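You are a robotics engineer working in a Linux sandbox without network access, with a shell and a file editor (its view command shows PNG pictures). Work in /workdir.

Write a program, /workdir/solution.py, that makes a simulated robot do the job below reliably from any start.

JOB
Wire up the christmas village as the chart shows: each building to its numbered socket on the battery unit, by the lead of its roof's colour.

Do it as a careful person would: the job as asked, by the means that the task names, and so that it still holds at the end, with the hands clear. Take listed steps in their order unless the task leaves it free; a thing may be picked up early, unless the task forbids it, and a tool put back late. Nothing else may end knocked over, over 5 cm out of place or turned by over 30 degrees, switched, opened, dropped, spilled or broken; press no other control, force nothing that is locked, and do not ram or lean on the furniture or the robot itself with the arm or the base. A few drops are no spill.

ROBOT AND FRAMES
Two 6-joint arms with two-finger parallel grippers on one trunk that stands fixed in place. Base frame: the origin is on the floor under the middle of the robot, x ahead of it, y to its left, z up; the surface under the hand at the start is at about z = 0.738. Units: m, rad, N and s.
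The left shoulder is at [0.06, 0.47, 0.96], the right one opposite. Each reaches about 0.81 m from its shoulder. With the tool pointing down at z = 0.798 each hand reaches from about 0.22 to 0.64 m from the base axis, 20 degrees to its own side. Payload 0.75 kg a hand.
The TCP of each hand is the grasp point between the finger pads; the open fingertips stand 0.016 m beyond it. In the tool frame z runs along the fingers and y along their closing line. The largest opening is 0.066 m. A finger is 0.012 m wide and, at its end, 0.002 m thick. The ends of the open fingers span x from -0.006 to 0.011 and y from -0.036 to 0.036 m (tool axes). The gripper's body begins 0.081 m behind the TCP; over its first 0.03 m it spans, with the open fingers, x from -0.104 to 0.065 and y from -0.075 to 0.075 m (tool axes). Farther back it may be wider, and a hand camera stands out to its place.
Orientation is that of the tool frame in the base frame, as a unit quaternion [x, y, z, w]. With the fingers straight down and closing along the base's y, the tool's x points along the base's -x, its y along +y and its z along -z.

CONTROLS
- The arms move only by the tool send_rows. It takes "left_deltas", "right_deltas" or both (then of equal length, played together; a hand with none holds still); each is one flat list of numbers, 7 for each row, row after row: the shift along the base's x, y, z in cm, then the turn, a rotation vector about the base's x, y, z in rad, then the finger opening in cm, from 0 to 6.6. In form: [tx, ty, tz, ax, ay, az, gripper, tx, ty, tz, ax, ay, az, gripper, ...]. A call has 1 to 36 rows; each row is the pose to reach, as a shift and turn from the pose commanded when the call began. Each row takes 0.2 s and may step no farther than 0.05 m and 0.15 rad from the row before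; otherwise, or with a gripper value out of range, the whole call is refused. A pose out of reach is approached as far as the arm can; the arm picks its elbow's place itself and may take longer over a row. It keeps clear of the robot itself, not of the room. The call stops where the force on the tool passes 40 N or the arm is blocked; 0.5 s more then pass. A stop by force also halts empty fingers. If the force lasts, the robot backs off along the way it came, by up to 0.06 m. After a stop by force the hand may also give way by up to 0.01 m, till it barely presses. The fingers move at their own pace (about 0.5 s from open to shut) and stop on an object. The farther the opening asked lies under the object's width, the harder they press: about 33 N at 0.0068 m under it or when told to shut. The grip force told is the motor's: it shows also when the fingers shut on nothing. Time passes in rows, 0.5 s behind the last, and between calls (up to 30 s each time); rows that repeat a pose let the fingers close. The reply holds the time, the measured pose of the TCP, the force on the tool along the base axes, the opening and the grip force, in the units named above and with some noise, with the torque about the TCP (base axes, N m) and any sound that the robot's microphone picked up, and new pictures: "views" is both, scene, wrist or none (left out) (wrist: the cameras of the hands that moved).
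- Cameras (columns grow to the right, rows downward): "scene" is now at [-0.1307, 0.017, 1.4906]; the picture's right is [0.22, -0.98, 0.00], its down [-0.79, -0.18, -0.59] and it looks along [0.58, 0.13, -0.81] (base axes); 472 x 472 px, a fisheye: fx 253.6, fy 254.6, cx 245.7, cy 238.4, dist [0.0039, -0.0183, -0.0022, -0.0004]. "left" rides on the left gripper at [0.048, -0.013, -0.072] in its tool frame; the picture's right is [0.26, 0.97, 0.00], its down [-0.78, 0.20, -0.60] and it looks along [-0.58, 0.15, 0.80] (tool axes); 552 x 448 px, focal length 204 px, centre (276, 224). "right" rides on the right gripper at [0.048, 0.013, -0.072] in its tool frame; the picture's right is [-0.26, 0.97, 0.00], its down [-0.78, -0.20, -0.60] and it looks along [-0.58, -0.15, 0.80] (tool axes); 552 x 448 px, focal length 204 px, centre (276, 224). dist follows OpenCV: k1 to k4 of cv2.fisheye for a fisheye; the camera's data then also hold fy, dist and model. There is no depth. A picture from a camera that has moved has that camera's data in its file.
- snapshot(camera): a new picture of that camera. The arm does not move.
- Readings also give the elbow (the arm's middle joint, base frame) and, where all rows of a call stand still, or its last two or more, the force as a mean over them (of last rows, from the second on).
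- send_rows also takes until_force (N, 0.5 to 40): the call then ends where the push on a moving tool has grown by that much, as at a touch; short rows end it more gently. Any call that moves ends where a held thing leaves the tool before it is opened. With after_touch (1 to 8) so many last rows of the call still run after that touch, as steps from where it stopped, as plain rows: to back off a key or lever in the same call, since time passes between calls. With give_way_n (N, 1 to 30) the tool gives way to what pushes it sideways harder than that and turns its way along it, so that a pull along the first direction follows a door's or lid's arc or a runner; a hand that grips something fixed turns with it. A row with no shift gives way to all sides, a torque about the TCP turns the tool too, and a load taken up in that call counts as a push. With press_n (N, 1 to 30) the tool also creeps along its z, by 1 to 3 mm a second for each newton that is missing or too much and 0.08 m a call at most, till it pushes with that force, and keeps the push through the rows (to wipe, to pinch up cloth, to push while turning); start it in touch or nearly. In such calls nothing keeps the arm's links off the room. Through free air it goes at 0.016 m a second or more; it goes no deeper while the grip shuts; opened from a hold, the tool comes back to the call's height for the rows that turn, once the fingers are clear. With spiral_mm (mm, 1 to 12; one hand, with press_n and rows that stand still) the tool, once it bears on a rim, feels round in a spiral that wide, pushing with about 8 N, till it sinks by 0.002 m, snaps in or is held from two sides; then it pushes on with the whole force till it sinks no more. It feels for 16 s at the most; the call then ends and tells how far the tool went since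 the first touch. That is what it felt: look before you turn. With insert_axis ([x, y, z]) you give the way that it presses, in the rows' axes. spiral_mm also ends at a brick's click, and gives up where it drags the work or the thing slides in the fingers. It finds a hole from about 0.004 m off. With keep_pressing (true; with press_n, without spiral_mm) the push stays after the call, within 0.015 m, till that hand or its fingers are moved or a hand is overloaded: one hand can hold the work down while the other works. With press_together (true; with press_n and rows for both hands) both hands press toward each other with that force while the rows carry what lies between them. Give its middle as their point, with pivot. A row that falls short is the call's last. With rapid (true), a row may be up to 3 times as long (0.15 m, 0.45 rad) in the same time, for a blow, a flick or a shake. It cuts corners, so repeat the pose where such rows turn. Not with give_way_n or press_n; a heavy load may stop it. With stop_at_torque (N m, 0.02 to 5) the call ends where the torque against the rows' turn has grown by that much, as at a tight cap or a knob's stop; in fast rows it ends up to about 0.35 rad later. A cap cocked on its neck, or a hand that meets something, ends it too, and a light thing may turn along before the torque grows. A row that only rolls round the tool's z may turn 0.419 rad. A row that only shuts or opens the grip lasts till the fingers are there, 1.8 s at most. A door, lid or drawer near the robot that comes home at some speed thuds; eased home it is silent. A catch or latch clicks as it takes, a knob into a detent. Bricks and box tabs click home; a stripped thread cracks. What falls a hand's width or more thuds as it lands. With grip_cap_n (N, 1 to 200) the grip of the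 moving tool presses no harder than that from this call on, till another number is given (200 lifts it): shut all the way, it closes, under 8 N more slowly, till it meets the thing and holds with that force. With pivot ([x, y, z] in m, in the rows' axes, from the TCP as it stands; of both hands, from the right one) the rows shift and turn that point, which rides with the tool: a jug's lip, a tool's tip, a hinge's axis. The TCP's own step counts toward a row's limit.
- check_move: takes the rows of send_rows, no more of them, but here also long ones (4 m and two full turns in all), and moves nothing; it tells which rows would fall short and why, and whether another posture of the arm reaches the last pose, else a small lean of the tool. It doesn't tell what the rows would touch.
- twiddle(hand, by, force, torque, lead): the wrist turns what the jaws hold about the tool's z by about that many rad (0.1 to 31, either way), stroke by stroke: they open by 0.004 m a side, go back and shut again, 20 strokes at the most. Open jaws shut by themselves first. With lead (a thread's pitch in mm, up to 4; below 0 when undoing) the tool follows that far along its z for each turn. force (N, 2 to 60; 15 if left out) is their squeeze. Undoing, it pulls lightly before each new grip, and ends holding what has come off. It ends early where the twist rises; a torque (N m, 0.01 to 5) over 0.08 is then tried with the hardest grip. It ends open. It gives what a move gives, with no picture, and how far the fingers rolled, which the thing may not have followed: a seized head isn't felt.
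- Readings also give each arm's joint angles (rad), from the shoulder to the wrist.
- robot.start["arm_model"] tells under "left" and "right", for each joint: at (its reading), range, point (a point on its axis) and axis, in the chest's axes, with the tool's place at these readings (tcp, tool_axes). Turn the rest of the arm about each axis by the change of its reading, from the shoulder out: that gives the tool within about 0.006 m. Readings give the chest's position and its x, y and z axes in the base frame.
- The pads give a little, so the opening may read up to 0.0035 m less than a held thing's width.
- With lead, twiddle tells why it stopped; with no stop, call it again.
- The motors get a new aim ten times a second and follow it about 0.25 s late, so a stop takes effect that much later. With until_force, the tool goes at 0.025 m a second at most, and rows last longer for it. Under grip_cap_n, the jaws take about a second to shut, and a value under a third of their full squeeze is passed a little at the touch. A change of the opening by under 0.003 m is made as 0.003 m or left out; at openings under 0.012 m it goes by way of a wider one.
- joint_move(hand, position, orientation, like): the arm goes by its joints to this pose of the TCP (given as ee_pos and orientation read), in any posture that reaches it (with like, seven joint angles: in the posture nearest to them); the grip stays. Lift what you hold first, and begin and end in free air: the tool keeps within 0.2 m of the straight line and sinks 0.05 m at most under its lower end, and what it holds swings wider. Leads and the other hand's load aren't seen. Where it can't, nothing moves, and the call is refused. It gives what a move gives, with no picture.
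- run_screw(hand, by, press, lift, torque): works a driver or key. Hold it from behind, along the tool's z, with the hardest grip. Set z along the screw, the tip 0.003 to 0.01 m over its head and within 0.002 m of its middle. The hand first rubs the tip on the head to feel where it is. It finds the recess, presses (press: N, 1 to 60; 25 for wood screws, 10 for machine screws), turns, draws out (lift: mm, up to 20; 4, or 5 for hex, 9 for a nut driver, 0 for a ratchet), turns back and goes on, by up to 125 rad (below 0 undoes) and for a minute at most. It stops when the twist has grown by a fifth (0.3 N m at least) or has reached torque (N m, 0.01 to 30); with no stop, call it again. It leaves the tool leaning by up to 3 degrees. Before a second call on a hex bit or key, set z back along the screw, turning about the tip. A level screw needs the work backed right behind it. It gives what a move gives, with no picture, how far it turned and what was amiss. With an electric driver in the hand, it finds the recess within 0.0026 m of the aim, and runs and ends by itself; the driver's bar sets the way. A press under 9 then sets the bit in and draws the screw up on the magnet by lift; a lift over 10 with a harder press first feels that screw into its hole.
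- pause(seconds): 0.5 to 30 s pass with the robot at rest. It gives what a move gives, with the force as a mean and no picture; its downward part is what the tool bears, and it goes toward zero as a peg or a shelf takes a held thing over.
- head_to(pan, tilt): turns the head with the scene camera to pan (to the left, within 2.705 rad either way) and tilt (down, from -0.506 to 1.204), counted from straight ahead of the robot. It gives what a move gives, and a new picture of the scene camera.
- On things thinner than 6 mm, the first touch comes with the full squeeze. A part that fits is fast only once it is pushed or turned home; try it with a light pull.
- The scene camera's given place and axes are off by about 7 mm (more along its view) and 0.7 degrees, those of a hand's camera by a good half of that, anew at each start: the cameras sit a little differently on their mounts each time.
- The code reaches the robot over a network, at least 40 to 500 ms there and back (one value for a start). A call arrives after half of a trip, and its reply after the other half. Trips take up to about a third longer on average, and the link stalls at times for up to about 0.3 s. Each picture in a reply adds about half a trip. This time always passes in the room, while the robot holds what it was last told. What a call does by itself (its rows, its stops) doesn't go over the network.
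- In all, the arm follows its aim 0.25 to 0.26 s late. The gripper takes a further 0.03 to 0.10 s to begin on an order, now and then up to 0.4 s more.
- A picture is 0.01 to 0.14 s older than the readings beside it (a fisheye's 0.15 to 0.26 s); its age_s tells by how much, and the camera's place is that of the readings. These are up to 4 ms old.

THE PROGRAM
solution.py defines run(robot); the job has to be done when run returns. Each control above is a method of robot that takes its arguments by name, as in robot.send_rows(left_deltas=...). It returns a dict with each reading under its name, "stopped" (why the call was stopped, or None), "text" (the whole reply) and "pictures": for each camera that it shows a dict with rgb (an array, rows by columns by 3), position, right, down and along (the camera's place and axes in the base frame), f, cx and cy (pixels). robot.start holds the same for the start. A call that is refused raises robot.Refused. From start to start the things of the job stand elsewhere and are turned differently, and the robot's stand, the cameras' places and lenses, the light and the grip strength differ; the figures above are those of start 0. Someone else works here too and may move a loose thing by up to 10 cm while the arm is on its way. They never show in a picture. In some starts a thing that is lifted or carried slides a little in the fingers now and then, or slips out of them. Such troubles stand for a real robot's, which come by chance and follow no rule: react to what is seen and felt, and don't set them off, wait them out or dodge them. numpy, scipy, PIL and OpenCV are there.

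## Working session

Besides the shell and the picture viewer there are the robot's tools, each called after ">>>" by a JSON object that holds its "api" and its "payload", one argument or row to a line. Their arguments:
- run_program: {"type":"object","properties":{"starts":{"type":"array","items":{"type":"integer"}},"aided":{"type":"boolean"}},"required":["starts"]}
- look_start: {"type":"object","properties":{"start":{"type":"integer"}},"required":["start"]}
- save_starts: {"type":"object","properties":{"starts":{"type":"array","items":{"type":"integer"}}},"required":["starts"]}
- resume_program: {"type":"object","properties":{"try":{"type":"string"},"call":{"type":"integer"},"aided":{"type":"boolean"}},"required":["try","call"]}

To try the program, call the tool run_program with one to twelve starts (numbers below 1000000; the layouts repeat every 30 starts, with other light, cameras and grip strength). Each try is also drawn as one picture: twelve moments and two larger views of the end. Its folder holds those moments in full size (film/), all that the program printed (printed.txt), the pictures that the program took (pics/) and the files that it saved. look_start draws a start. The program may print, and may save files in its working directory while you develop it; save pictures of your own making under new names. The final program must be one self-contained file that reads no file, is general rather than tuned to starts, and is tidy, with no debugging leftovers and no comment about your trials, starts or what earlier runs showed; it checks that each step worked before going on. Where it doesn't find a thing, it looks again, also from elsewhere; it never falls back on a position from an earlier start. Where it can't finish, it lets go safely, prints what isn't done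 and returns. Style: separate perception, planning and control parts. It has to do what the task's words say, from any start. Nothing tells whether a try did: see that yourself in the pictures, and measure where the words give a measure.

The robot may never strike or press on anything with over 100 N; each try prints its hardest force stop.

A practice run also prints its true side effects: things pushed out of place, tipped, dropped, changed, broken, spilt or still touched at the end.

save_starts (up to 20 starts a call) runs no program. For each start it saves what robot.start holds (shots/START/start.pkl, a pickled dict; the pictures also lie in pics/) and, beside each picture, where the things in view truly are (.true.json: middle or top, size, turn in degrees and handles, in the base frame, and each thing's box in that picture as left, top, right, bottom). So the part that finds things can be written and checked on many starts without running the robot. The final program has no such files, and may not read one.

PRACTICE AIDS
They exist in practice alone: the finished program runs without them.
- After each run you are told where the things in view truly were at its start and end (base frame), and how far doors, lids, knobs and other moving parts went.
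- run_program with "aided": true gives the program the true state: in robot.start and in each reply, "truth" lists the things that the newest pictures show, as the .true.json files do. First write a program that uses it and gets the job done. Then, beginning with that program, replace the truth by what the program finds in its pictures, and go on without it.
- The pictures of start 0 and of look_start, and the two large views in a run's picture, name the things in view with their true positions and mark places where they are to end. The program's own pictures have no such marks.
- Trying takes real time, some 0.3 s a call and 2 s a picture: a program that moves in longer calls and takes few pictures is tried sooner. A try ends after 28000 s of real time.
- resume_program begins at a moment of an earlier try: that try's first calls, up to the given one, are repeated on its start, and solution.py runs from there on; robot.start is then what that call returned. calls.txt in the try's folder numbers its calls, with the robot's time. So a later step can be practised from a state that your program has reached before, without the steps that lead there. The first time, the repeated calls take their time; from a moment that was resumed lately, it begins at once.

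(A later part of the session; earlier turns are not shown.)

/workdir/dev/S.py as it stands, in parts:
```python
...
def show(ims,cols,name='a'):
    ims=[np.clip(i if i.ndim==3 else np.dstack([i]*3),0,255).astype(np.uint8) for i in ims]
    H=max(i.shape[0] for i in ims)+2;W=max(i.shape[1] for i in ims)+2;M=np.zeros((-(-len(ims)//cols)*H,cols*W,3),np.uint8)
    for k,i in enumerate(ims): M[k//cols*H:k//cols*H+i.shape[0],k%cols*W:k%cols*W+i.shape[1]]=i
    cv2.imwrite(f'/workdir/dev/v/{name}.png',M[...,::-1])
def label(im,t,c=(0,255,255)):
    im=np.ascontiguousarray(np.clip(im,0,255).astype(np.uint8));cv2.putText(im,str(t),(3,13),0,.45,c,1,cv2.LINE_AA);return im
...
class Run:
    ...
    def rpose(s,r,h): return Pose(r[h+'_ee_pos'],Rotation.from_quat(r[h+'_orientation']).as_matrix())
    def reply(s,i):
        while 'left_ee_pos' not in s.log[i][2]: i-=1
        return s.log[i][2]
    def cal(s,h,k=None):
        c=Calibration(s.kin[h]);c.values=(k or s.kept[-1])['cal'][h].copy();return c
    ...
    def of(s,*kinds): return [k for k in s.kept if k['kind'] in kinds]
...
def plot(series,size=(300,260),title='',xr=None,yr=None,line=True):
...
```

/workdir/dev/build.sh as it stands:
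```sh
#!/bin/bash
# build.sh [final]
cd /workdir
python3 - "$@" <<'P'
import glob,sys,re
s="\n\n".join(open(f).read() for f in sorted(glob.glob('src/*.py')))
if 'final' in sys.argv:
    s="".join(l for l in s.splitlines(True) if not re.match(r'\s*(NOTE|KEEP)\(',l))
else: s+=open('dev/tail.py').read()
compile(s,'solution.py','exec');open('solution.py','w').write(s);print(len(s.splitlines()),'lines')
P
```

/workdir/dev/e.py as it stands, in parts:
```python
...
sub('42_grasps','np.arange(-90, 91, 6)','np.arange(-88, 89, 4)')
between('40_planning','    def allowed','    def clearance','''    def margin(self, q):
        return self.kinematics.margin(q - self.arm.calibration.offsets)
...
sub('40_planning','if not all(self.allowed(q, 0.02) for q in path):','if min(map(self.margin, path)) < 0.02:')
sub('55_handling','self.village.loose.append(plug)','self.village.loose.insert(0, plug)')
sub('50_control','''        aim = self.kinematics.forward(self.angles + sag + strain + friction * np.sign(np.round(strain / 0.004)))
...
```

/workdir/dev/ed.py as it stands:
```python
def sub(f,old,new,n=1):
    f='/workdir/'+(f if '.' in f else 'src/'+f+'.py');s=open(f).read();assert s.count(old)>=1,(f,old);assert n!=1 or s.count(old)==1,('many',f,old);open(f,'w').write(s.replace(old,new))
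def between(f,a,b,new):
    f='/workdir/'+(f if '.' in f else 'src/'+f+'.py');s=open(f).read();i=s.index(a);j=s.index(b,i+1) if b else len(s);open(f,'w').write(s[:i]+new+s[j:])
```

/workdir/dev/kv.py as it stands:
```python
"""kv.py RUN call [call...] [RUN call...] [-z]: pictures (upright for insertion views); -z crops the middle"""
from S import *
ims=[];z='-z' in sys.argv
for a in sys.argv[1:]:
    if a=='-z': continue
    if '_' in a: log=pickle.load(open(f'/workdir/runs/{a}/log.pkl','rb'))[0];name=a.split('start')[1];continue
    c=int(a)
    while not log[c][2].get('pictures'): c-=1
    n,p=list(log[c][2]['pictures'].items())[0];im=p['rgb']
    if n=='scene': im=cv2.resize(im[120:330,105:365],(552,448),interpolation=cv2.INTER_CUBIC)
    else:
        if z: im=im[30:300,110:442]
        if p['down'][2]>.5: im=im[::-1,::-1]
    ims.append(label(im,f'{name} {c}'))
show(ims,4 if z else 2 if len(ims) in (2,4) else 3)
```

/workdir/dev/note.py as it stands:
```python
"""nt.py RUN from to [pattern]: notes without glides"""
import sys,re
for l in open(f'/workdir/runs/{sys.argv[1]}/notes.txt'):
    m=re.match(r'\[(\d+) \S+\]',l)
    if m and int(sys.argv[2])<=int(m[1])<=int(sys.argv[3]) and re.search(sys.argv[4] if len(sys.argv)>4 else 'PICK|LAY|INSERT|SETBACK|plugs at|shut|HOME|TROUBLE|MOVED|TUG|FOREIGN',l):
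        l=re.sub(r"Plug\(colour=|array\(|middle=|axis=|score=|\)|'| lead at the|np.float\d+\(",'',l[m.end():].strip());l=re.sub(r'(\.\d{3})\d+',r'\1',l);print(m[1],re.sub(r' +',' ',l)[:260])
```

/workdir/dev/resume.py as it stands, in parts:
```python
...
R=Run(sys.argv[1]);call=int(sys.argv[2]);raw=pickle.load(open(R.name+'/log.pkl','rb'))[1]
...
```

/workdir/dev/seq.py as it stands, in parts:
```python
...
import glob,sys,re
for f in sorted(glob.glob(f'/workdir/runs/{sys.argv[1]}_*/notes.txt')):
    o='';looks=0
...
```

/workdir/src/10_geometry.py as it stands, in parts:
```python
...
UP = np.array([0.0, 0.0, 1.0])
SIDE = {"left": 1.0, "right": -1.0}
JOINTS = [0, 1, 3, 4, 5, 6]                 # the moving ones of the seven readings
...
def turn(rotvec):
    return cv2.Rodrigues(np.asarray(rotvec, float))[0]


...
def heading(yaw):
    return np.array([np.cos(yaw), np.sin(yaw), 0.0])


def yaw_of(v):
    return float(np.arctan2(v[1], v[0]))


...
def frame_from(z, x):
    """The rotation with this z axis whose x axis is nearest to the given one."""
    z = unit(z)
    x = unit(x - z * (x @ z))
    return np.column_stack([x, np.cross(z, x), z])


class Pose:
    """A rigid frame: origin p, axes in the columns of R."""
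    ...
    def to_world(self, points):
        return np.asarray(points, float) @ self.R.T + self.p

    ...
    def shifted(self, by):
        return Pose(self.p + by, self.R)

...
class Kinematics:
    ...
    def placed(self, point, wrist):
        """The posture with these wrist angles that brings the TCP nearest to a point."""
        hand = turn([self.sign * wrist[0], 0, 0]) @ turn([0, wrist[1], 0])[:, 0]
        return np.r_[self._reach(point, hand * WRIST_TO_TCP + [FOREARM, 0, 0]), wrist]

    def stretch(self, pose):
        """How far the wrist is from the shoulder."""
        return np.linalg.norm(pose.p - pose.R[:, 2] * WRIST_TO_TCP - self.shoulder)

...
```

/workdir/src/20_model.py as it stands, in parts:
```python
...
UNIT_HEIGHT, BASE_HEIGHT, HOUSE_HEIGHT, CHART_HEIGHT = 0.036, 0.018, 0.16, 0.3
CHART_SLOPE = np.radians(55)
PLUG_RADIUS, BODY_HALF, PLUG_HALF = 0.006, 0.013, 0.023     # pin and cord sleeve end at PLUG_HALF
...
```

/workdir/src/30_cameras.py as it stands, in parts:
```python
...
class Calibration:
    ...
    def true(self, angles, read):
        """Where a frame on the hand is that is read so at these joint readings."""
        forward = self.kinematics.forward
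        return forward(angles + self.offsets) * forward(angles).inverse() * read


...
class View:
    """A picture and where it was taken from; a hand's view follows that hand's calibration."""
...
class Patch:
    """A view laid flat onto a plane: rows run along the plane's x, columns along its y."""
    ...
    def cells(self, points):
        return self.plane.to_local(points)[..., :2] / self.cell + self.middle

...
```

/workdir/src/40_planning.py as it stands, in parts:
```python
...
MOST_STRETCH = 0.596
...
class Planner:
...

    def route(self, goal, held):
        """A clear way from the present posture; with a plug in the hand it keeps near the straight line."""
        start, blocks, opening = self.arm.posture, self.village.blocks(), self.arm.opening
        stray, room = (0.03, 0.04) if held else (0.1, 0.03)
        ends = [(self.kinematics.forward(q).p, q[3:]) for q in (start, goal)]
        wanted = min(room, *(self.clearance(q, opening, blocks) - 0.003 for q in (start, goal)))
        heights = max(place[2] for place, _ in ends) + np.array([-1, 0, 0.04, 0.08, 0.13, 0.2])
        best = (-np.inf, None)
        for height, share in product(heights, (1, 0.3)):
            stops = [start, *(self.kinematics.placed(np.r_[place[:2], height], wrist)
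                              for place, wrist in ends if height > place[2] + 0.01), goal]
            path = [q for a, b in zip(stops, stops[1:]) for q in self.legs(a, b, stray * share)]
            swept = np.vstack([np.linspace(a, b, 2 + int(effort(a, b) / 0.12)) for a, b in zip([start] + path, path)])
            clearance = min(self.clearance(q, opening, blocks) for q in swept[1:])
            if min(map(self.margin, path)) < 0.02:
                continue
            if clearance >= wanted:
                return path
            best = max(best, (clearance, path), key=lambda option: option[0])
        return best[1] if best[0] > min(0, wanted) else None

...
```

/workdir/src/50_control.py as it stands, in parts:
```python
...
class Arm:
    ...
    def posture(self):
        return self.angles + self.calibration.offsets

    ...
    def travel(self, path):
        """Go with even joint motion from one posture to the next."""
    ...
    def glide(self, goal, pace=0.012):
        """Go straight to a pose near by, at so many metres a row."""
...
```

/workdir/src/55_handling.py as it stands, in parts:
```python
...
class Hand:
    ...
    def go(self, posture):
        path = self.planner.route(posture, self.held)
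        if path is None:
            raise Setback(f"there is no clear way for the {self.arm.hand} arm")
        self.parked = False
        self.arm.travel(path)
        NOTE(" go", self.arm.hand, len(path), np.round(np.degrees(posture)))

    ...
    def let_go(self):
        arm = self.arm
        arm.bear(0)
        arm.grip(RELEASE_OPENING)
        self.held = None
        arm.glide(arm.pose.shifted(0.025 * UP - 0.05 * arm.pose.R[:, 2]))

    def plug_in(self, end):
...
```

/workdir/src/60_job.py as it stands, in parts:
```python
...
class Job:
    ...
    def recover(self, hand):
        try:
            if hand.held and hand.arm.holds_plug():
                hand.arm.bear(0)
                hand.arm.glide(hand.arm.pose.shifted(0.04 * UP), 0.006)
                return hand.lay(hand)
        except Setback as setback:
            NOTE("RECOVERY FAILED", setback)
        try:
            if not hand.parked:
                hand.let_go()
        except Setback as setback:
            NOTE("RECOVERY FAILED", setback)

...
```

View /workdir/dev/v/a.png

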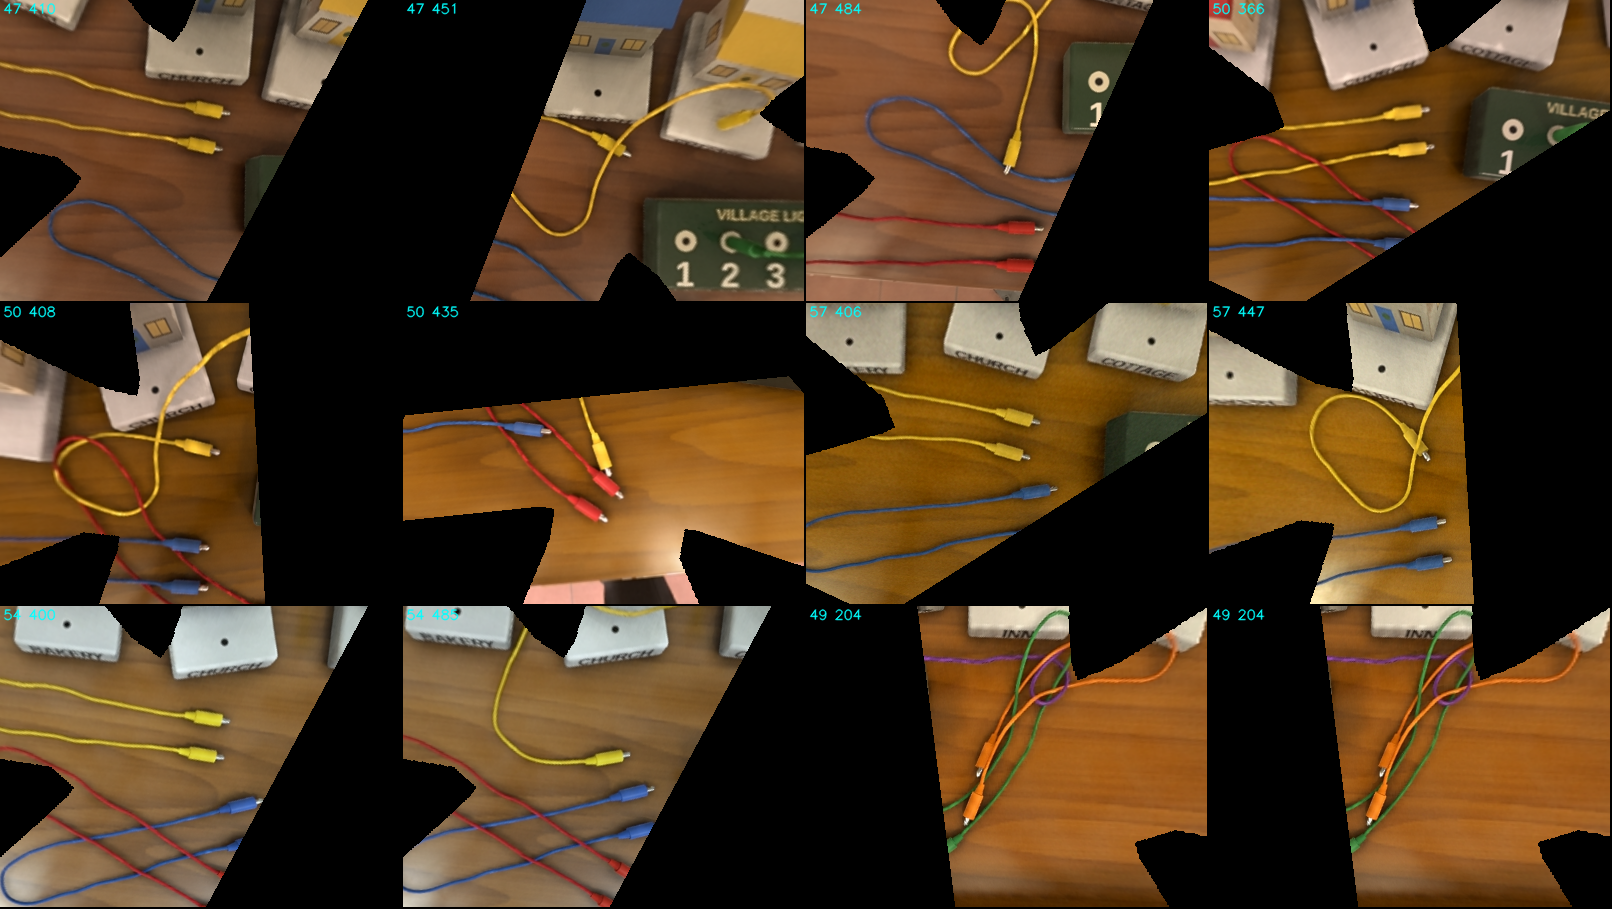

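```bash
cd /workdir/dev; cat ed.py; python3 - <<'E'
from ed import *
sub('20_model','CHART_SLOPE = np.radians(55)','ARCH_HEIGHT = 0.13                          # of the cords that rise from seated plugs\nCHART_SLOPE = np.radians(55)')
sub('40_planning','''    def route(self, goal, held):''','''    def over_the_cords(self):
        """The way straight up till the camera, which would hook them, is over the cords' arches."""
        tool = self.arm.pose
        rise = self.village.table + ARCH_HEIGHT + 0.05 - (tool * self.arm.mount).p[2]
        if rise < 0.005 or tool.R[2, 0] > 0 or not self.village.seated:
            return []
        return [self.kinematics.placed(tool.p + rise * UP, self.arm.posture[3:])]

    def route(self, goal, held):''')
sub('55_handling','''        path = self.planner.route(posture, self.held)
''','''        if way_up := self.planner.over_the_cords():
            self.arm.travel(way_up)
        path = self.planner.route(posture, self.held)
''')
E
python3 resume.py 027_start58 252 "h=hands['right'];h.arm.travel(h.planner.over_the_cords());KEEP('a',h.arm.look());survey.look_for_plugs(np.array([.27,-.218,.74]));print(h.arm.pose.p)"
```

```text
def sub(f,old,new,n=1):
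    f='/workdir/'+(f if '.' in f else 'src/'+f+'.py');s=open(f).read();assert s.count(old)>=1,(f,old);assert n!=1 or s.count(old)==1,('many',f,old);open(f,'w').write(s.replace(old,new))
def between(f,a,b,new):
    f='/workdir/'+(f if '.' in f else 'src/'+f+'.py');s=open(f).read();i=s.index(a);j=s.index(b,i+1) if b else len(s);open(f,'w').write(s[:i]+new+s[j:])
2087 lines
```

>>> {"api": "resume_program", "payload": {
  "try": "027_start58",
  "call": 252,
  "aided": true
}}

```text
start 58: the program ran to its end; ended at 463 s after 9 calls; force stops 0; side effects: village orange lead a on the floor; village orange lead b on the floor; village purple lead is still touched; picture: runs/028_start58/film.png
truly, at the start (base frame, m): red lead middle [0.376, 0.36, 0.741]; red plug middle [0.358, 0.202, 0.745], turned -180.0 degrees; red plug middle [0.396, 0.202, 0.745], turned -180.0 degrees; blue lead middle [0.476, 0.314, 0.742]; blue plug middle [0.429, 0.172, 0.745], turned 168.0 degrees; blue plug middle [0.471, 0.177, 0.745], turned 176.0 degrees; yellow lead middle [0.523, 0.291, 0.741]; yellow plug middle [0.516, 0.147, 0.745], turned -176.0 degrees; yellow plug middle [0.553, 0.15, 0.745], turned -176.0 degrees; green lead middle [0.308, -0.357, 0.741]; green plug middle [0.273, -0.217, 0.745], turned 7.0 degrees; green plug middle [0.31, -0.212, 0.745], turned 7.0 degrees; orange lead middle [0.357, -0.25, 0.741]; orange plug middle [0.342, -0.107, 0.745], turned -2.0 degrees; orange plug middle [0.38, -0.108, 0.745], turned -2.0 degrees; purple lead middle [0.506, -0.423, 0.741]
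truly, at the end (base frame, m): red lead middle [0.376, 0.36, 0.741]; red plug middle [0.358, 0.202, 0.745], turned -180.0 degrees; red plug middle [0.396, 0.202, 0.745], turned -180.0 degrees; blue lead middle [0.476, 0.314, 0.742]; blue plug middle [0.429, 0.172, 0.745], turned 168.0 degrees; blue plug middle [0.471, 0.177, 0.745], turned 176.0 degrees; yellow lead middle [0.523, 0.291, 0.741]; yellow plug middle [0.516, 0.147, 0.745], turned -176.0 degrees; yellow plug middle [0.553, 0.15, 0.745], turned -176.0 degrees; green lead middle [0.467, -0.235, 0.834]; green plug middle [0.272, -0.266, 0.749], turned 52.0 degrees; orange lead middle [0.062, -0.302, 0.002]; orange plug middle [0.176, -0.392, 0.005], turned 39.0 degrees; orange plug middle [0.21, -0.285, 0.005], turned 84.0 degrees; purple lead middle [0.386, -0.243, 0.899]; purple plug middle [0.546, -0.354, 0.77], turned 47.0 degrees
[ 0.3401 -0.205   0.9004]
```

```bash
cd /workdir/dev; python3 resume.py 027_start58 252 "h=hands['right'];l=hands['left'];c=(h.arm.pose*h.arm.mount).p+[-.01,0,.02]
ps=l.planner.viewpoints(spread_about(c,.03,.01,.04),looking_down((-100,-90,-80),(0,5,10)),(.22,.25),True);print(len(ps))
l.go(min(ps,key=lambda q:effort(q,l.arm.posture)));l.arm.look()
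for i in range(4):
    h.arm.glide(h.arm.pose.shifted(.025*UP));l.arm.look()
h.arm.look()"
```

```text
2087 lines
```

>>> {"api": "resume_program", "payload": {
  "try": "027_start58",
  "call": 252
}}

```text
start 58: the program ran to its end; ended at 467 s after 12 calls; force stops 0; side effects: village purple lead is still touched; picture: runs/029_start58/film.png
truly, at the start (base frame, m): red lead middle [0.376, 0.36, 0.741]; red plug middle [0.358, 0.202, 0.745], turned -180.0 degrees; red plug middle [0.396, 0.202, 0.745], turned -180.0 degrees; blue lead middle [0.476, 0.314, 0.742]; blue plug middle [0.429, 0.172, 0.745], turned 168.0 degrees; blue plug middle [0.471, 0.177, 0.745], turned 176.0 degrees; yellow lead middle [0.523, 0.291, 0.741]; yellow plug middle [0.516, 0.147, 0.745], turned -176.0 degrees; yellow plug middle [0.553, 0.15, 0.745], turned -176.0 degrees; green lead middle [0.308, -0.357, 0.741]; green plug middle [0.273, -0.217, 0.745], turned 7.0 degrees; green plug middle [0.31, -0.212, 0.745], turned 7.0 degrees; orange lead middle [0.357, -0.25, 0.741]; orange plug middle [0.342, -0.107, 0.745], turned -2.0 degrees; orange plug middle [0.38, -0.108, 0.745], turned -2.0 degrees; purple lead middle [0.506, -0.423, 0.741]
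truly, at the end (base frame, m): red lead middle [0.376, 0.36, 0.741]; blue lead middle [0.476, 0.314, 0.742]; yellow lead middle [0.523, 0.291, 0.741]; green lead middle [0.507, -0.217, 0.814]; green plug middle [0.613, -0.099, 0.77], turned 99.0 degrees; orange lead middle [0.357, -0.25, 0.741]; purple lead middle [0.513, -0.204, 0.883]; purple plug middle [0.481, -0.057, 0.788], turned 96.0 degrees; battery unit middle [0.48, -0.036, 0.757], turned -98.0 degrees; model school middle [0.653, -0.098, 0.794], turned -89.0 degrees; model cottage middle [0.646, 0.032, 0.788], turned -93.0 degrees; model inn middle [0.64, -0.262, 0.799], turned -95.0 degrees; model church middle [0.649, 0.166, 0.818], turned -106.0 degrees; wiring chart middle [0.854, -0.104, 0.873], turned -93.0 degrees; model mill middle [0.622, -0.405, 0.803], turned -88.0 degrees; model bakery middle [0.68, 0.315, 0.794], turned -73.0 degrees
104
```

```bash
cd /workdir/dev; cat > all.py <<'E'
"""all.py RUN [cols]: all pictures of a short run"""
from S import *
log=pickle.load(open(f'/workdir/runs/{sys.argv[1]}/log.pkl','rb'))[0];ims=[]
for i,(n,k,r) in enumerate(log[1:],1):
    for h,p in (r.get('pictures') or {}).items(): ims.append(label(p['rgb'][::-1,::-1] if p['down'][2]>.5 else p['rgb'],f'{h} {i}'))
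show(ims[:12],int(sys.argv[2]) if len(sys.argv)>2 else 3)
E
python3 all.py 029_start58
```

```text
(no output)
```

View /workdir/dev/v/a.png

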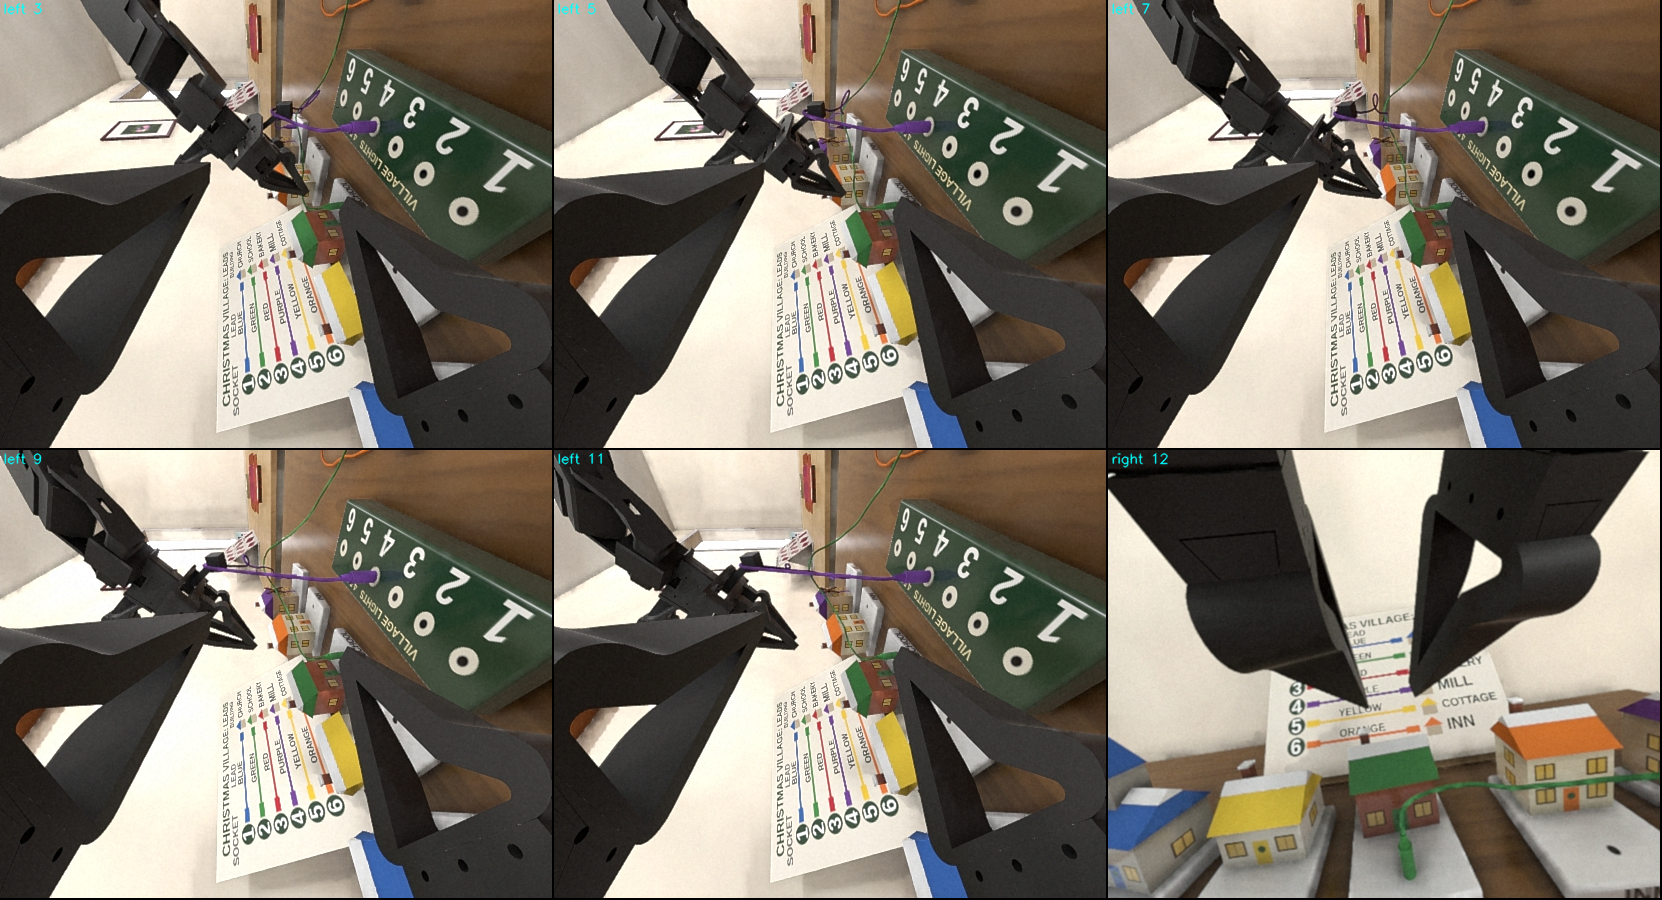

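```bash
cd /workdir/dev; cat > t.py <<'E'
from S import *
log=pickle.load(open('/workdir/runs/029_start58/log.pkl','rb'))[0];R=Run('027_start58');k=[k for k in R.kept if k['call']<=252][-1];ims=[]
for i in (3,7,11):
    r=log[i-1][2];v=View(log[i][2]['pictures']['left'],R.cal('left',k),np.array(r['left_joint angles'])[JOINTS])
    tool=R.cal('right',k).true(np.array(r['right_joint angles'])[JOINTS],R.rpose(r,'right'))
    p=Patch(v,Pose(tool.to_world([.03,.013,-.07]),frame_from(-tool.R[:,1],-UP)),.07,.08,.0003);im=np.clip(255*(p.rgb/255)**.6,0,255).astype(np.uint8)
    for x,z in product((0,.02,.04,.06),(-.06,-.08,-.1,-.12)): cv2.circle(im,tuple(p.cells(tool.to_world([x,0,z]))[::-1].astype(int)),2,(255,0,0),-1)
    ims.append(im)
show(ims,3)
E
python3 t.py
```

```text
(no output)
```

View /workdir/dev/v/a.png

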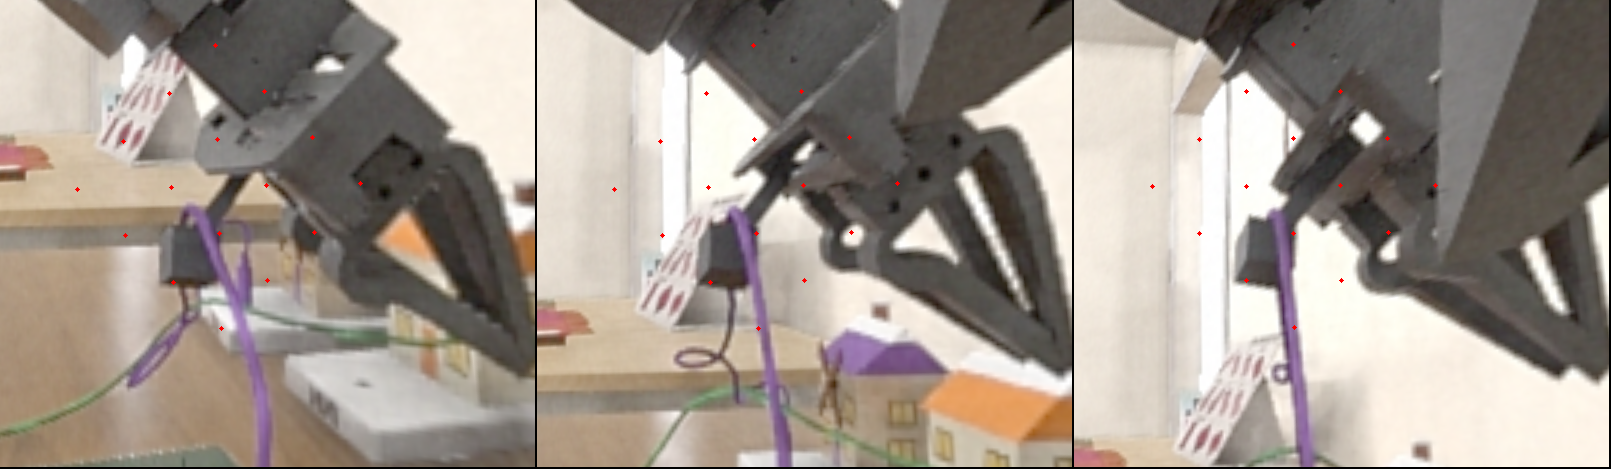

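```bash
cd /workdir/dev; python3 - <<'E'
from ed import *
sub('20_model','ARCH_HEIGHT = 0.13                          # of the cords that rise from seated plugs\n','')
between('40_planning','    def over_the_cords','    def route(','''    def way_out(self):
        """The poses by which the hand leaves its work.

        A camera that hangs under the hand would hook arched cords on going back, so it first rises ahead of them.
        """
        tool = self.arm.pose
        along = heading(yaw_of(tool.R[:, 2]))
        if tool.R[2, 0] > 0:
            return [tool.shifted(0.025 * UP - 0.05 * tool.R[:, 2])]
        ahead = np.clip(MOST_STRETCH + 0.004 - self.kinematics.stretch(tool), 0, 0.012)
        return [tool.shifted(on * along + up * UP)
                for on, up in ((ahead / 2, 0.012), (ahead, 0.02), (ahead, 0.065), (-0.025, 0.115))]

''')
sub('55_handling','''        if way_up := self.planner.over_the_cords():
            self.arm.travel(way_up)
''','')
sub('55_handling','''        arm.glide(arm.pose.shifted(0.025 * UP - 0.05 * arm.pose.R[:, 2]))
''','''        self.withdraw()

    def withdraw(self):
        for pose in self.planner.way_out():
            self.arm.glide(pose)
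''')
sub('60_job','hand.arm.glide(hand.arm.pose.shifted(0.04 * UP), 0.006)','hand.withdraw()')
E
python3 resume.py 027_start58 248 "h=hands['right'];h.let_go();KEEP('a',h.arm.look());survey.look_for_plugs(np.array([.27,-.218,.74]))"
```

```text
2093 lines
```

>>> {"api": "resume_program", "payload": {
  "try": "027_start58",
  "call": 248
}}

```text
start 58: the program ran to its end; ended at 463 s after 11 calls; force stops 0; side effects: none; picture: runs/030_start58/film.png
truly, at the start (base frame, m): red lead middle [0.376, 0.36, 0.741]; red plug middle [0.358, 0.202, 0.745], turned -180.0 degrees; red plug middle [0.396, 0.202, 0.745], turned -180.0 degrees; blue lead middle [0.476, 0.314, 0.742]; blue plug middle [0.429, 0.172, 0.745], turned 168.0 degrees; blue plug middle [0.471, 0.177, 0.745], turned 176.0 degrees; yellow lead middle [0.523, 0.291, 0.741]; yellow plug middle [0.516, 0.147, 0.745], turned -176.0 degrees; yellow plug middle [0.553, 0.15, 0.745], turned -176.0 degrees; green lead middle [0.308, -0.357, 0.741]; green plug middle [0.273, -0.217, 0.745], turned 7.0 degrees; green plug middle [0.31, -0.212, 0.745], turned 7.0 degrees; orange lead middle [0.357, -0.25, 0.741]; orange plug middle [0.342, -0.107, 0.745], turned -2.0 degrees; orange plug middle [0.38, -0.108, 0.745], turned -2.0 degrees; purple lead middle [0.506, -0.423, 0.741]
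truly, at the end (base frame, m): red lead middle [0.376, 0.36, 0.741]; red plug middle [0.358, 0.202, 0.745], turned -180.0 degrees; red plug middle [0.396, 0.202, 0.745], turned -180.0 degrees; blue lead middle [0.476, 0.314, 0.742]; blue plug middle [0.429, 0.172, 0.745], turned 168.0 degrees; blue plug middle [0.471, 0.177, 0.745], turned 176.0 degrees; yellow lead middle [0.523, 0.291, 0.741]; yellow plug middle [0.516, 0.147, 0.745], turned -176.0 degrees; yellow plug middle [0.553, 0.15, 0.745], turned -176.0 degrees; green lead middle [0.509, -0.202, 0.768]; green plug middle [0.281, -0.213, 0.745], turned 91.0 degrees; green plug middle [0.613, -0.099, 0.77], turned 99.0 degrees; orange lead middle [0.357, -0.25, 0.741]; orange plug middle [0.342, -0.107, 0.745], turned -2.0 degrees; orange plug middle [0.38, -0.108, 0.745], turned -2.0 degrees; purple lead middle [0.52, -0.253, 0.774]
```

```bash
cd /workdir/dev; python3 resume.py 027_start55 369 "h=hands['right'];h.let_go();KEEP('a',h.arm.look());survey.look_for_plugs(np.array([.336,-.2,.74]))"
```

```text
2093 lines
```

>>> {"api": "resume_program", "payload": {
  "try": "027_start55",
  "call": 369
}}

```text
start 55: the program ran to its end; ended at 640 s after 11 calls; force stops 0; side effects: none; picture: runs/031_start55/film.png
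truly, at the start (base frame, m): red lead middle [0.388, 0.139, 0.748]; red plug middle [0.356, -0.018, 0.75], turned -179.0 degrees; red plug middle [0.393, -0.017, 0.751], turned -179.0 degrees; blue lead middle [0.433, 0.204, 0.747]; blue plug middle [0.357, 0.082, 0.75], turned 156.0 degrees; blue plug middle [0.392, 0.066, 0.751], turned 156.0 degrees; yellow lead middle [0.534, 0.306, 0.747]; yellow plug middle [0.506, 0.165, 0.75], turned 176.0 degrees; yellow plug middle [0.542, 0.162, 0.75], turned 176.0 degrees; green lead middle [0.312, -0.334, 0.747]; green plug middle [0.342, -0.197, 0.75], turned -18.0 degrees; green plug middle [0.377, -0.208, 0.75], turned -18.0 degrees; orange lead middle [0.361, -0.418, 0.747]; orange plug middle [0.359, -0.274, 0.75], turned -7.0 degrees; orange plug middle [0.397, -0.278, 0.75], turned -7.0 degrees; purple lead middle [0.481, -0.378, 0.747]
truly, at the end (base frame, m): red lead middle [0.388, 0.139, 0.748]; red plug middle [0.356, -0.018, 0.75], turned -179.0 degrees; red plug middle [0.393, -0.017, 0.751], turned -179.0 degrees; blue lead middle [0.433, 0.204, 0.747]; blue plug middle [0.357, 0.082, 0.75], turned 156.0 degrees; blue plug middle [0.392, 0.066, 0.751], turned 156.0 degrees; yellow lead middle [0.534, 0.306, 0.747]; yellow plug middle [0.506, 0.165, 0.75], turned 176.0 degrees; yellow plug middle [0.542, 0.162, 0.75], turned 176.0 degrees; green lead middle [0.487, -0.255, 0.78]; green plug middle [0.337, -0.194, 0.751], turned 12.0 degrees; green plug middle [0.598, -0.141, 0.776], turned 103.0 degrees; orange lead middle [0.522, -0.297, 0.793]; orange plug middle [0.466, -0.153, 0.795], turned 116.0 degrees; orange plug middle [0.593, -0.307, 0.777], turned 76.0 degrees; purple lead middle [0.501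, -0.291, 0.787]
```

```bash
cd /workdir/dev; ./build.sh; cat aims.py | head -40; grep -h "ENTER" ../runs/027_start{32,47,48,49,50,51,54,57,67}/notes.txt | grep -A1 False | cut -c1-70 | grep -v '^--' | head -50
```

```text
2093 lines
import sys;sys.path.insert(0,'/workdir/dev')
from S import *
def rp(r,h): return Pose(r[h+'_ee_pos'],Rotation.from_quat(r[h+'_orientation']).as_matrix())
def track(log):
    s0=log[0][2];kin={h:Kinematics(h,s0['arm_model'][h],s0['chest position']) for h in SIDE}
    aim={h:None for h in SIDE};out=[]
    for i,(n,k,r) in enumerate(log):
        h=None
        if n=='joint_move': h=k['hand'];aim[h]=Pose(k['position'],Rotation.from_quat(k['orientation']).as_matrix())
        if n=='send_rows':
            h='left' if 'left_deltas' in k else 'right';d=np.array(k[h+'_deltas']).reshape(-1,7)
            if aim[h] is not None: aim[h]=Pose(aim[h].p+d[-1,:3]/100,turn(d[-1,3:6])@aim[h].R)
            if 'press_n' in k: aim[h]=None
        if h and (r['stopped'] or any('out of reach' in x for x in r)): aim[h]=None
        if n=='pause': h=last
        if h: last=h
        if h and aim[h] is not None and n!='joint_move':
            q=np.array(r[h+'_joint angles'])[JOINTS];qa=kin[h].nearest(aim[h],q)
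            if qa is None: continue
            tool,axes,places=kin[h].chain(q)
            F=np.array(r.get(h+'_mean force') if n=='pause' else r[h+'_contact_force']);T=np.array(r[h+'_torque'])
            tau=kin[h].jacobian(q,tool.p).T@F+axes@T
            out.append(dict(i=i,n=n,h=h,q=q,qa=qa,tau=tau,F=F,kin=kin[h],k=k,r=r))
    return out
[342 588.0]   ENTER False 9 -0.9 [ 2.5 -0.4 -1.1] [1]
[355 609.3]   ENTER True 6.5 -2.1 [ 1.  -0.2 -4.9] [2]
[561 930.5]   ENTER False 9 -0.1 [ 1.6  0.8 -0.2] [1]
[572 946.0]   ENTER True 4 -2.1 [ 0.3 -0.  -4. ] [0]
[181 339.0]   ENTER False 9 2.4 [0.  0.7 2.1] [1]
[191 353.3]   ENTER True 4 1.8 [-1.8  1.8 -1.9] [1]
[280 487.6]   ENTER False 9 0.3 [-0.1 -0.1  0.4] [1]
[290 502.4]   ENTER True 4 -1.2 [-0.9  0.5 -3.5] [1]
[469 775.7]   ENTER False 9 0.4 [ 1.9 -1.1  0.3] [2]
[482 796.4]   ENTER True 6.5 -1.5 [ 0.  -0.5 -3.6] [3]
[481 794.6]   ENTER False 9 -0.4 [ 1.7  0.2 -0.9] [2]
[492 812.4]   ENTER True 6.5 -1.7 [-0.   0.2 -4.1] [0]
[626 1023.7]   ENTER False 9 0.2 [ 1.2 -1.1 -0. ] [1]
[636 1039.7]   ENTER True 6.5 -0.6 [ 0.3  0.  -3.6] [1]
[513 914.0]   ENTER False 9 0.3 [ 0.6 -1.9 -0.4] [1]
[526 935.9]   ENTER True 6.5 -1.2 [-0.2 -1.2 -4.2] [0]
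[237 433.1]   ENTER False 9 0.0 [1.9 0.6 0. ] [1]
[248 450.5]   ENTER True 4 -1.8 [ 0.4  0.8 -3.6] [1]
[383 663.1]   ENTER False 9 -1.4 [ 1.3  0.7 -1.6] [19]
[398 691.5]   ENTER False 9 -2.0 [ 0.8  0.6 -2.2] [20]
[412 718.1]   ENTER False 9 -1.4 [ 1.   0.4 -1.4] [20]
[506 880.3]   ENTER True 4 -2.0 [-0.6 -0.2 -4.3] [1]
[673 1155.0]   ENTER False 9 0.4 [ 1.3 -0.5  0.5] [0]
[684 1171.5]   ENTER True 4 -2.4 [-0.5 -0.5 -4.9] [1]
[790 1351.7]   ENTER False 9 -0.9 [10.9 14.4 -0.5] [1]
[803 1384.7]   ENTER True 9 1.5 [ 9.7 13.4 -0.6] [2]
[186 386.3]   ENTER False 9 0.3 [0.2 0.5 0.2] [0]
[197 408.0]   ENTER True 9 -0.5 [ 0.   0.9 -3.8] [1]
[242 487.4]   ENTER False 9 0.2 [ 1.2  0.5 -0. ] [1]
[255 510.3]   ENTER True 6.5 -1.2 [-0.3  0.1 -3.4] [1]
[461 878.1]   ENTER False 9 0.5 [0.9 0.9 0.5] [1]
[472 896.9]   ENTER True 4 -2.0 [-0.3  0.3 -4.4] [1]
[594 1132.3]   ENTER False 9 0.2 [ 1.3 -0.7  0.3] [1]
[604 1149.2]   ENTER True 4 -0.7 [ 0.4 -0.5 -3.4] [1]
[746 1392.9]   ENTER False 9 -0.3 [ 1.7  1.6 -0.1] [4]
[756 1410.6]   ENTER True 4 2.8 [ 1.3  1.4 -1.5] [4]
[326 611.1]   ENTER False 9 -0.2 [ 0.2  2.3 -0.3] [1]
[336 626.6]   ENTER True 4 -3.0 [ 0.7 -0.1 -4.7] [1]
```

```bash
cd /workdir/dev; cat > ent.py <<'E'
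"""ent.py NNN: where the pin was set down, by the number of circlings needed"""
from S import *
import re
rows=[]
for d in sorted(glob.glob(f'/workdir/runs/{sys.argv[1]}_*')):
    R=Run(d);N={int(m[1]):(m[2]=='True',float(m[3])) for l in open(d+'/notes.txt') if (m:=re.match(r'\[(\d+) \S+\] +ENTER (\w+) (\S+)',l))}
    for k in R.of('entered'):
        h=k['arm'];c=R.cal(h,k);i=k['call'];n=0
        while R.log[i-n][0]=='send_rows' and len(R.log[i-n][1][h+'_deltas'])>=7*13: n+=1
        tip=lambda j:(c.true(np.array(R.reply(j)[h+'_joint angles'])[JOINTS],R.rpose(R.reply(j),h)).to_world(k['held'].tip)-k['hole'])@turn(UP*k['azimuth'])*1e3*[1,SIDE[h],1]
        rows.append([N[i][0],n,*tip(i-n),*tip(i),SIDE[h],k['hole'][2]-k['village'].table>.027,int(d.split('start')[1])])
A=np.array(rows,float);ok=A[:,0]>0
for name,m in (('1',ok&(A[:,1]==1)),('2',ok&(A[:,1]==2)),('3+',ok&(A[:,1]>2)),('no',~ok),('okL',ok&(A[:,8]>0)),('okR',ok&(A[:,8]<0)),('okU',ok&(A[:,9]>0)),('okB',ok&(A[:,9]==0))):
    if m.any(): print(name,m.sum(),np.median(A[m,2:8],0),np.subtract(*np.percentile(A[m,2:8],[84,16],0))/2)
S=[A[m] for m in (~ok,ok&(A[:,1]==1),ok&(A[:,1]>1))]
show([plot([(s[:,a+1],s[:,a]) for s in S],(400,400),t,(-4,4),(-4,4),False) for a,t in ((2,'set down: across, along'),(5,'after'))],2)
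E
python3 ent.py 027
```

```text
1 84 [ 0.57 -0.35 -1.83 -0.58 -0.09 -3.93] [0.48 0.46 0.86 0.72 0.41 0.61]
2 41 [ 0.43 -0.42 -0.71 -1.41 -0.22 -3.89] [0.58 0.42 0.74 1.12 0.42 0.71]
3+ 12 [ 0.83 -0.08 -0.52 -0.43 -0.2  -3.61] [1.44 1.51 0.94 5.7  1.85 0.94]
no 28 [ 1.15 -0.55  0.16  1.25 -0.64 -0.05] [0.64 0.76 0.92 0.98 0.87 0.88]
okL 67 [ 0.61 -0.41 -1.15 -0.63 -0.2  -3.86] [0.57 0.73 1.16 1.22 0.51 0.72]
okR 70 [ 0.42 -0.33 -1.51 -0.74 -0.11 -3.85] [0.52 0.39 0.97 0.86 0.39 0.63]
okU 64 [ 0.5  -0.39 -1.18 -0.68 -0.15 -4.02] [0.51 0.41 1.17 0.99 0.42 0.72]
okB 73 [ 0.61 -0.34 -1.37 -0.69 -0.1  -3.8 ] [0.58 0.57 0.94 0.99 0.49 0.63]
```

View /workdir/dev/v/a.png

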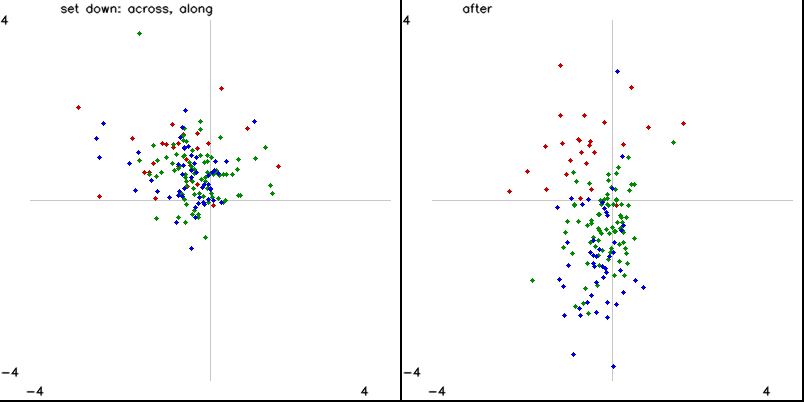

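```bash
cd /workdir/dev; python3 note.py 027_start51 771 790 'glide|go |hole|INSERT'|cut -c1-110;python3 note.py 027_start52 672 689 'glide|go |hole|INSERT'|cut -c1-110; python3 note.py 027_start51 350 384 'PICK|refound|shut|held|ENTER'|cut -c1-110; python3 kv.py -z 027_start51 356 358 366 369 778 793 027_start52 679 692
```

```text
771 INSERT yellow battery unit [ 0.473 -0.054 0.782] -10 0.574
773 go left 5 [ 66. 47. 65. -53. 50. 85.]
774 hole [-0.9 0. 0. ] [472.9 -54. 782.5]
775 glide [ 23.2 -22.5 -11.9] [ 7.5 9.1 -4.2] [-2.25, 7.45, 0.38]
776 hole [ 0.3 -0.3 0. ] [474.1 -54.4 781.6]
777 glide [ -6.3 -9.6 -29.5] [9.5 9.3 3.6] [-2.1, 8.29, 4.47]
778 hole [0.3 0. 0. ] [473.5 -54.2 782.1]
779 glide [-10.6 -9.1 -8. ] [11.2 10.8 1.7] [0.01, 4.37, 5.32]
780 glide [-11.2 -10.8 -4.2] [11.6 10.5 -1.8] [-1.48, 8.11, 3.34]
781 glide [-11.6 -10.5 0.3] [11.3 10.2 2.1] [2.39, -1.03, -0.24]
782 glide [-11.3 -10.2 -2.1] [11.3 11.3 -0.8] [-0.56, 5.7, 3.1]
783 glide [-11.3 -11.3 0.8] [11.7 9.7 0.4] [0.39, 4.4, 2.74]
784 glide [-11.7 -9.7 -3.4] [11.5 10.7 -0.5] [0.06, 3.26, 2.83]
785 glide [-11.5 -10.7 -1.5] [12.2 11.2 1.1] [-0.47, 5.29, 8.12]
786 glide [-12.2 -11.2 -3.1] [12.3 11.4 3. ] [-2.1, 5.77, 8.35]
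672 INSERT yellow battery unit [ 0.467 -0.044 0.765] -2 1.320
674 go left 3 [ 67. 52. 59. -52. 58. 90.]
675 hole [0.3 0.3 0. ] [467.3 -43.9 765.8]
676 glide [ 27.5 -14.3 -11.7] [ 7.6 9.4 -4.6] [-3.01, 8.4, 0.8]
677 hole [0. 0. 0.] [467.3 -43.9 765.8]
678 glide [ -7.6 -9.4 -28.9] [11. 8.7 4.5] [-1.3, 7.36, 4.59]
679 hole [0. 0.3 0. ] [467.1 -43.7 765.9]
680 glide [-11.6 -8.5 -12.3] [ 7.1 8.5 -3.3] [-1.58, 6.89, 2.45]
681 glide [-7.1 -8.5 0.8] [ 8.2 7.6 -0.9] [-0.93, 7.75, 2.53]
682 glide [-8.2 -7.6 -0.6] [7.8 7.7 0.5] [2.9, -1.74, -1.11]
683 glide [-7.8 -7.7 -0.5] [7.1 7.6 0.6] [2.16, 0.08, -0.27]
684 glide [-7.1 -7.6 -0.6] [6.4 6.3 1.7] [-0.06, 4.72, -0.71]
685 glide [-6.4 -6.3 -4.7] [7.4 6.7 3.6] [-2.24, 5.49, 6.57]
352 PICK right green, [ 0.375, -0.058 , 0.752], [-0.795, 0.606, 0. ], 0.0 [ 57. -13. 0.] 8.327
356 refound 0.0 [-1.7 -0.1 0. ] 0.2 [-55. -52.]
362 shut 0.010 31.4 [-1.7 -1.2 3.9]
364 held [ 0.3 -0.3 9.5] 57.0 0.42
367 held [ 0.2 -0.3 9.4] 57.0 0.35
369 held [-0.1 -0.3 9.2] 57.0 0.37
371 held [ 0.3 -0.3 9.5] 57.0 0.37
383 ENTER False 9 -1.4 [ 1.3 0.7 -1.6] [19]
```

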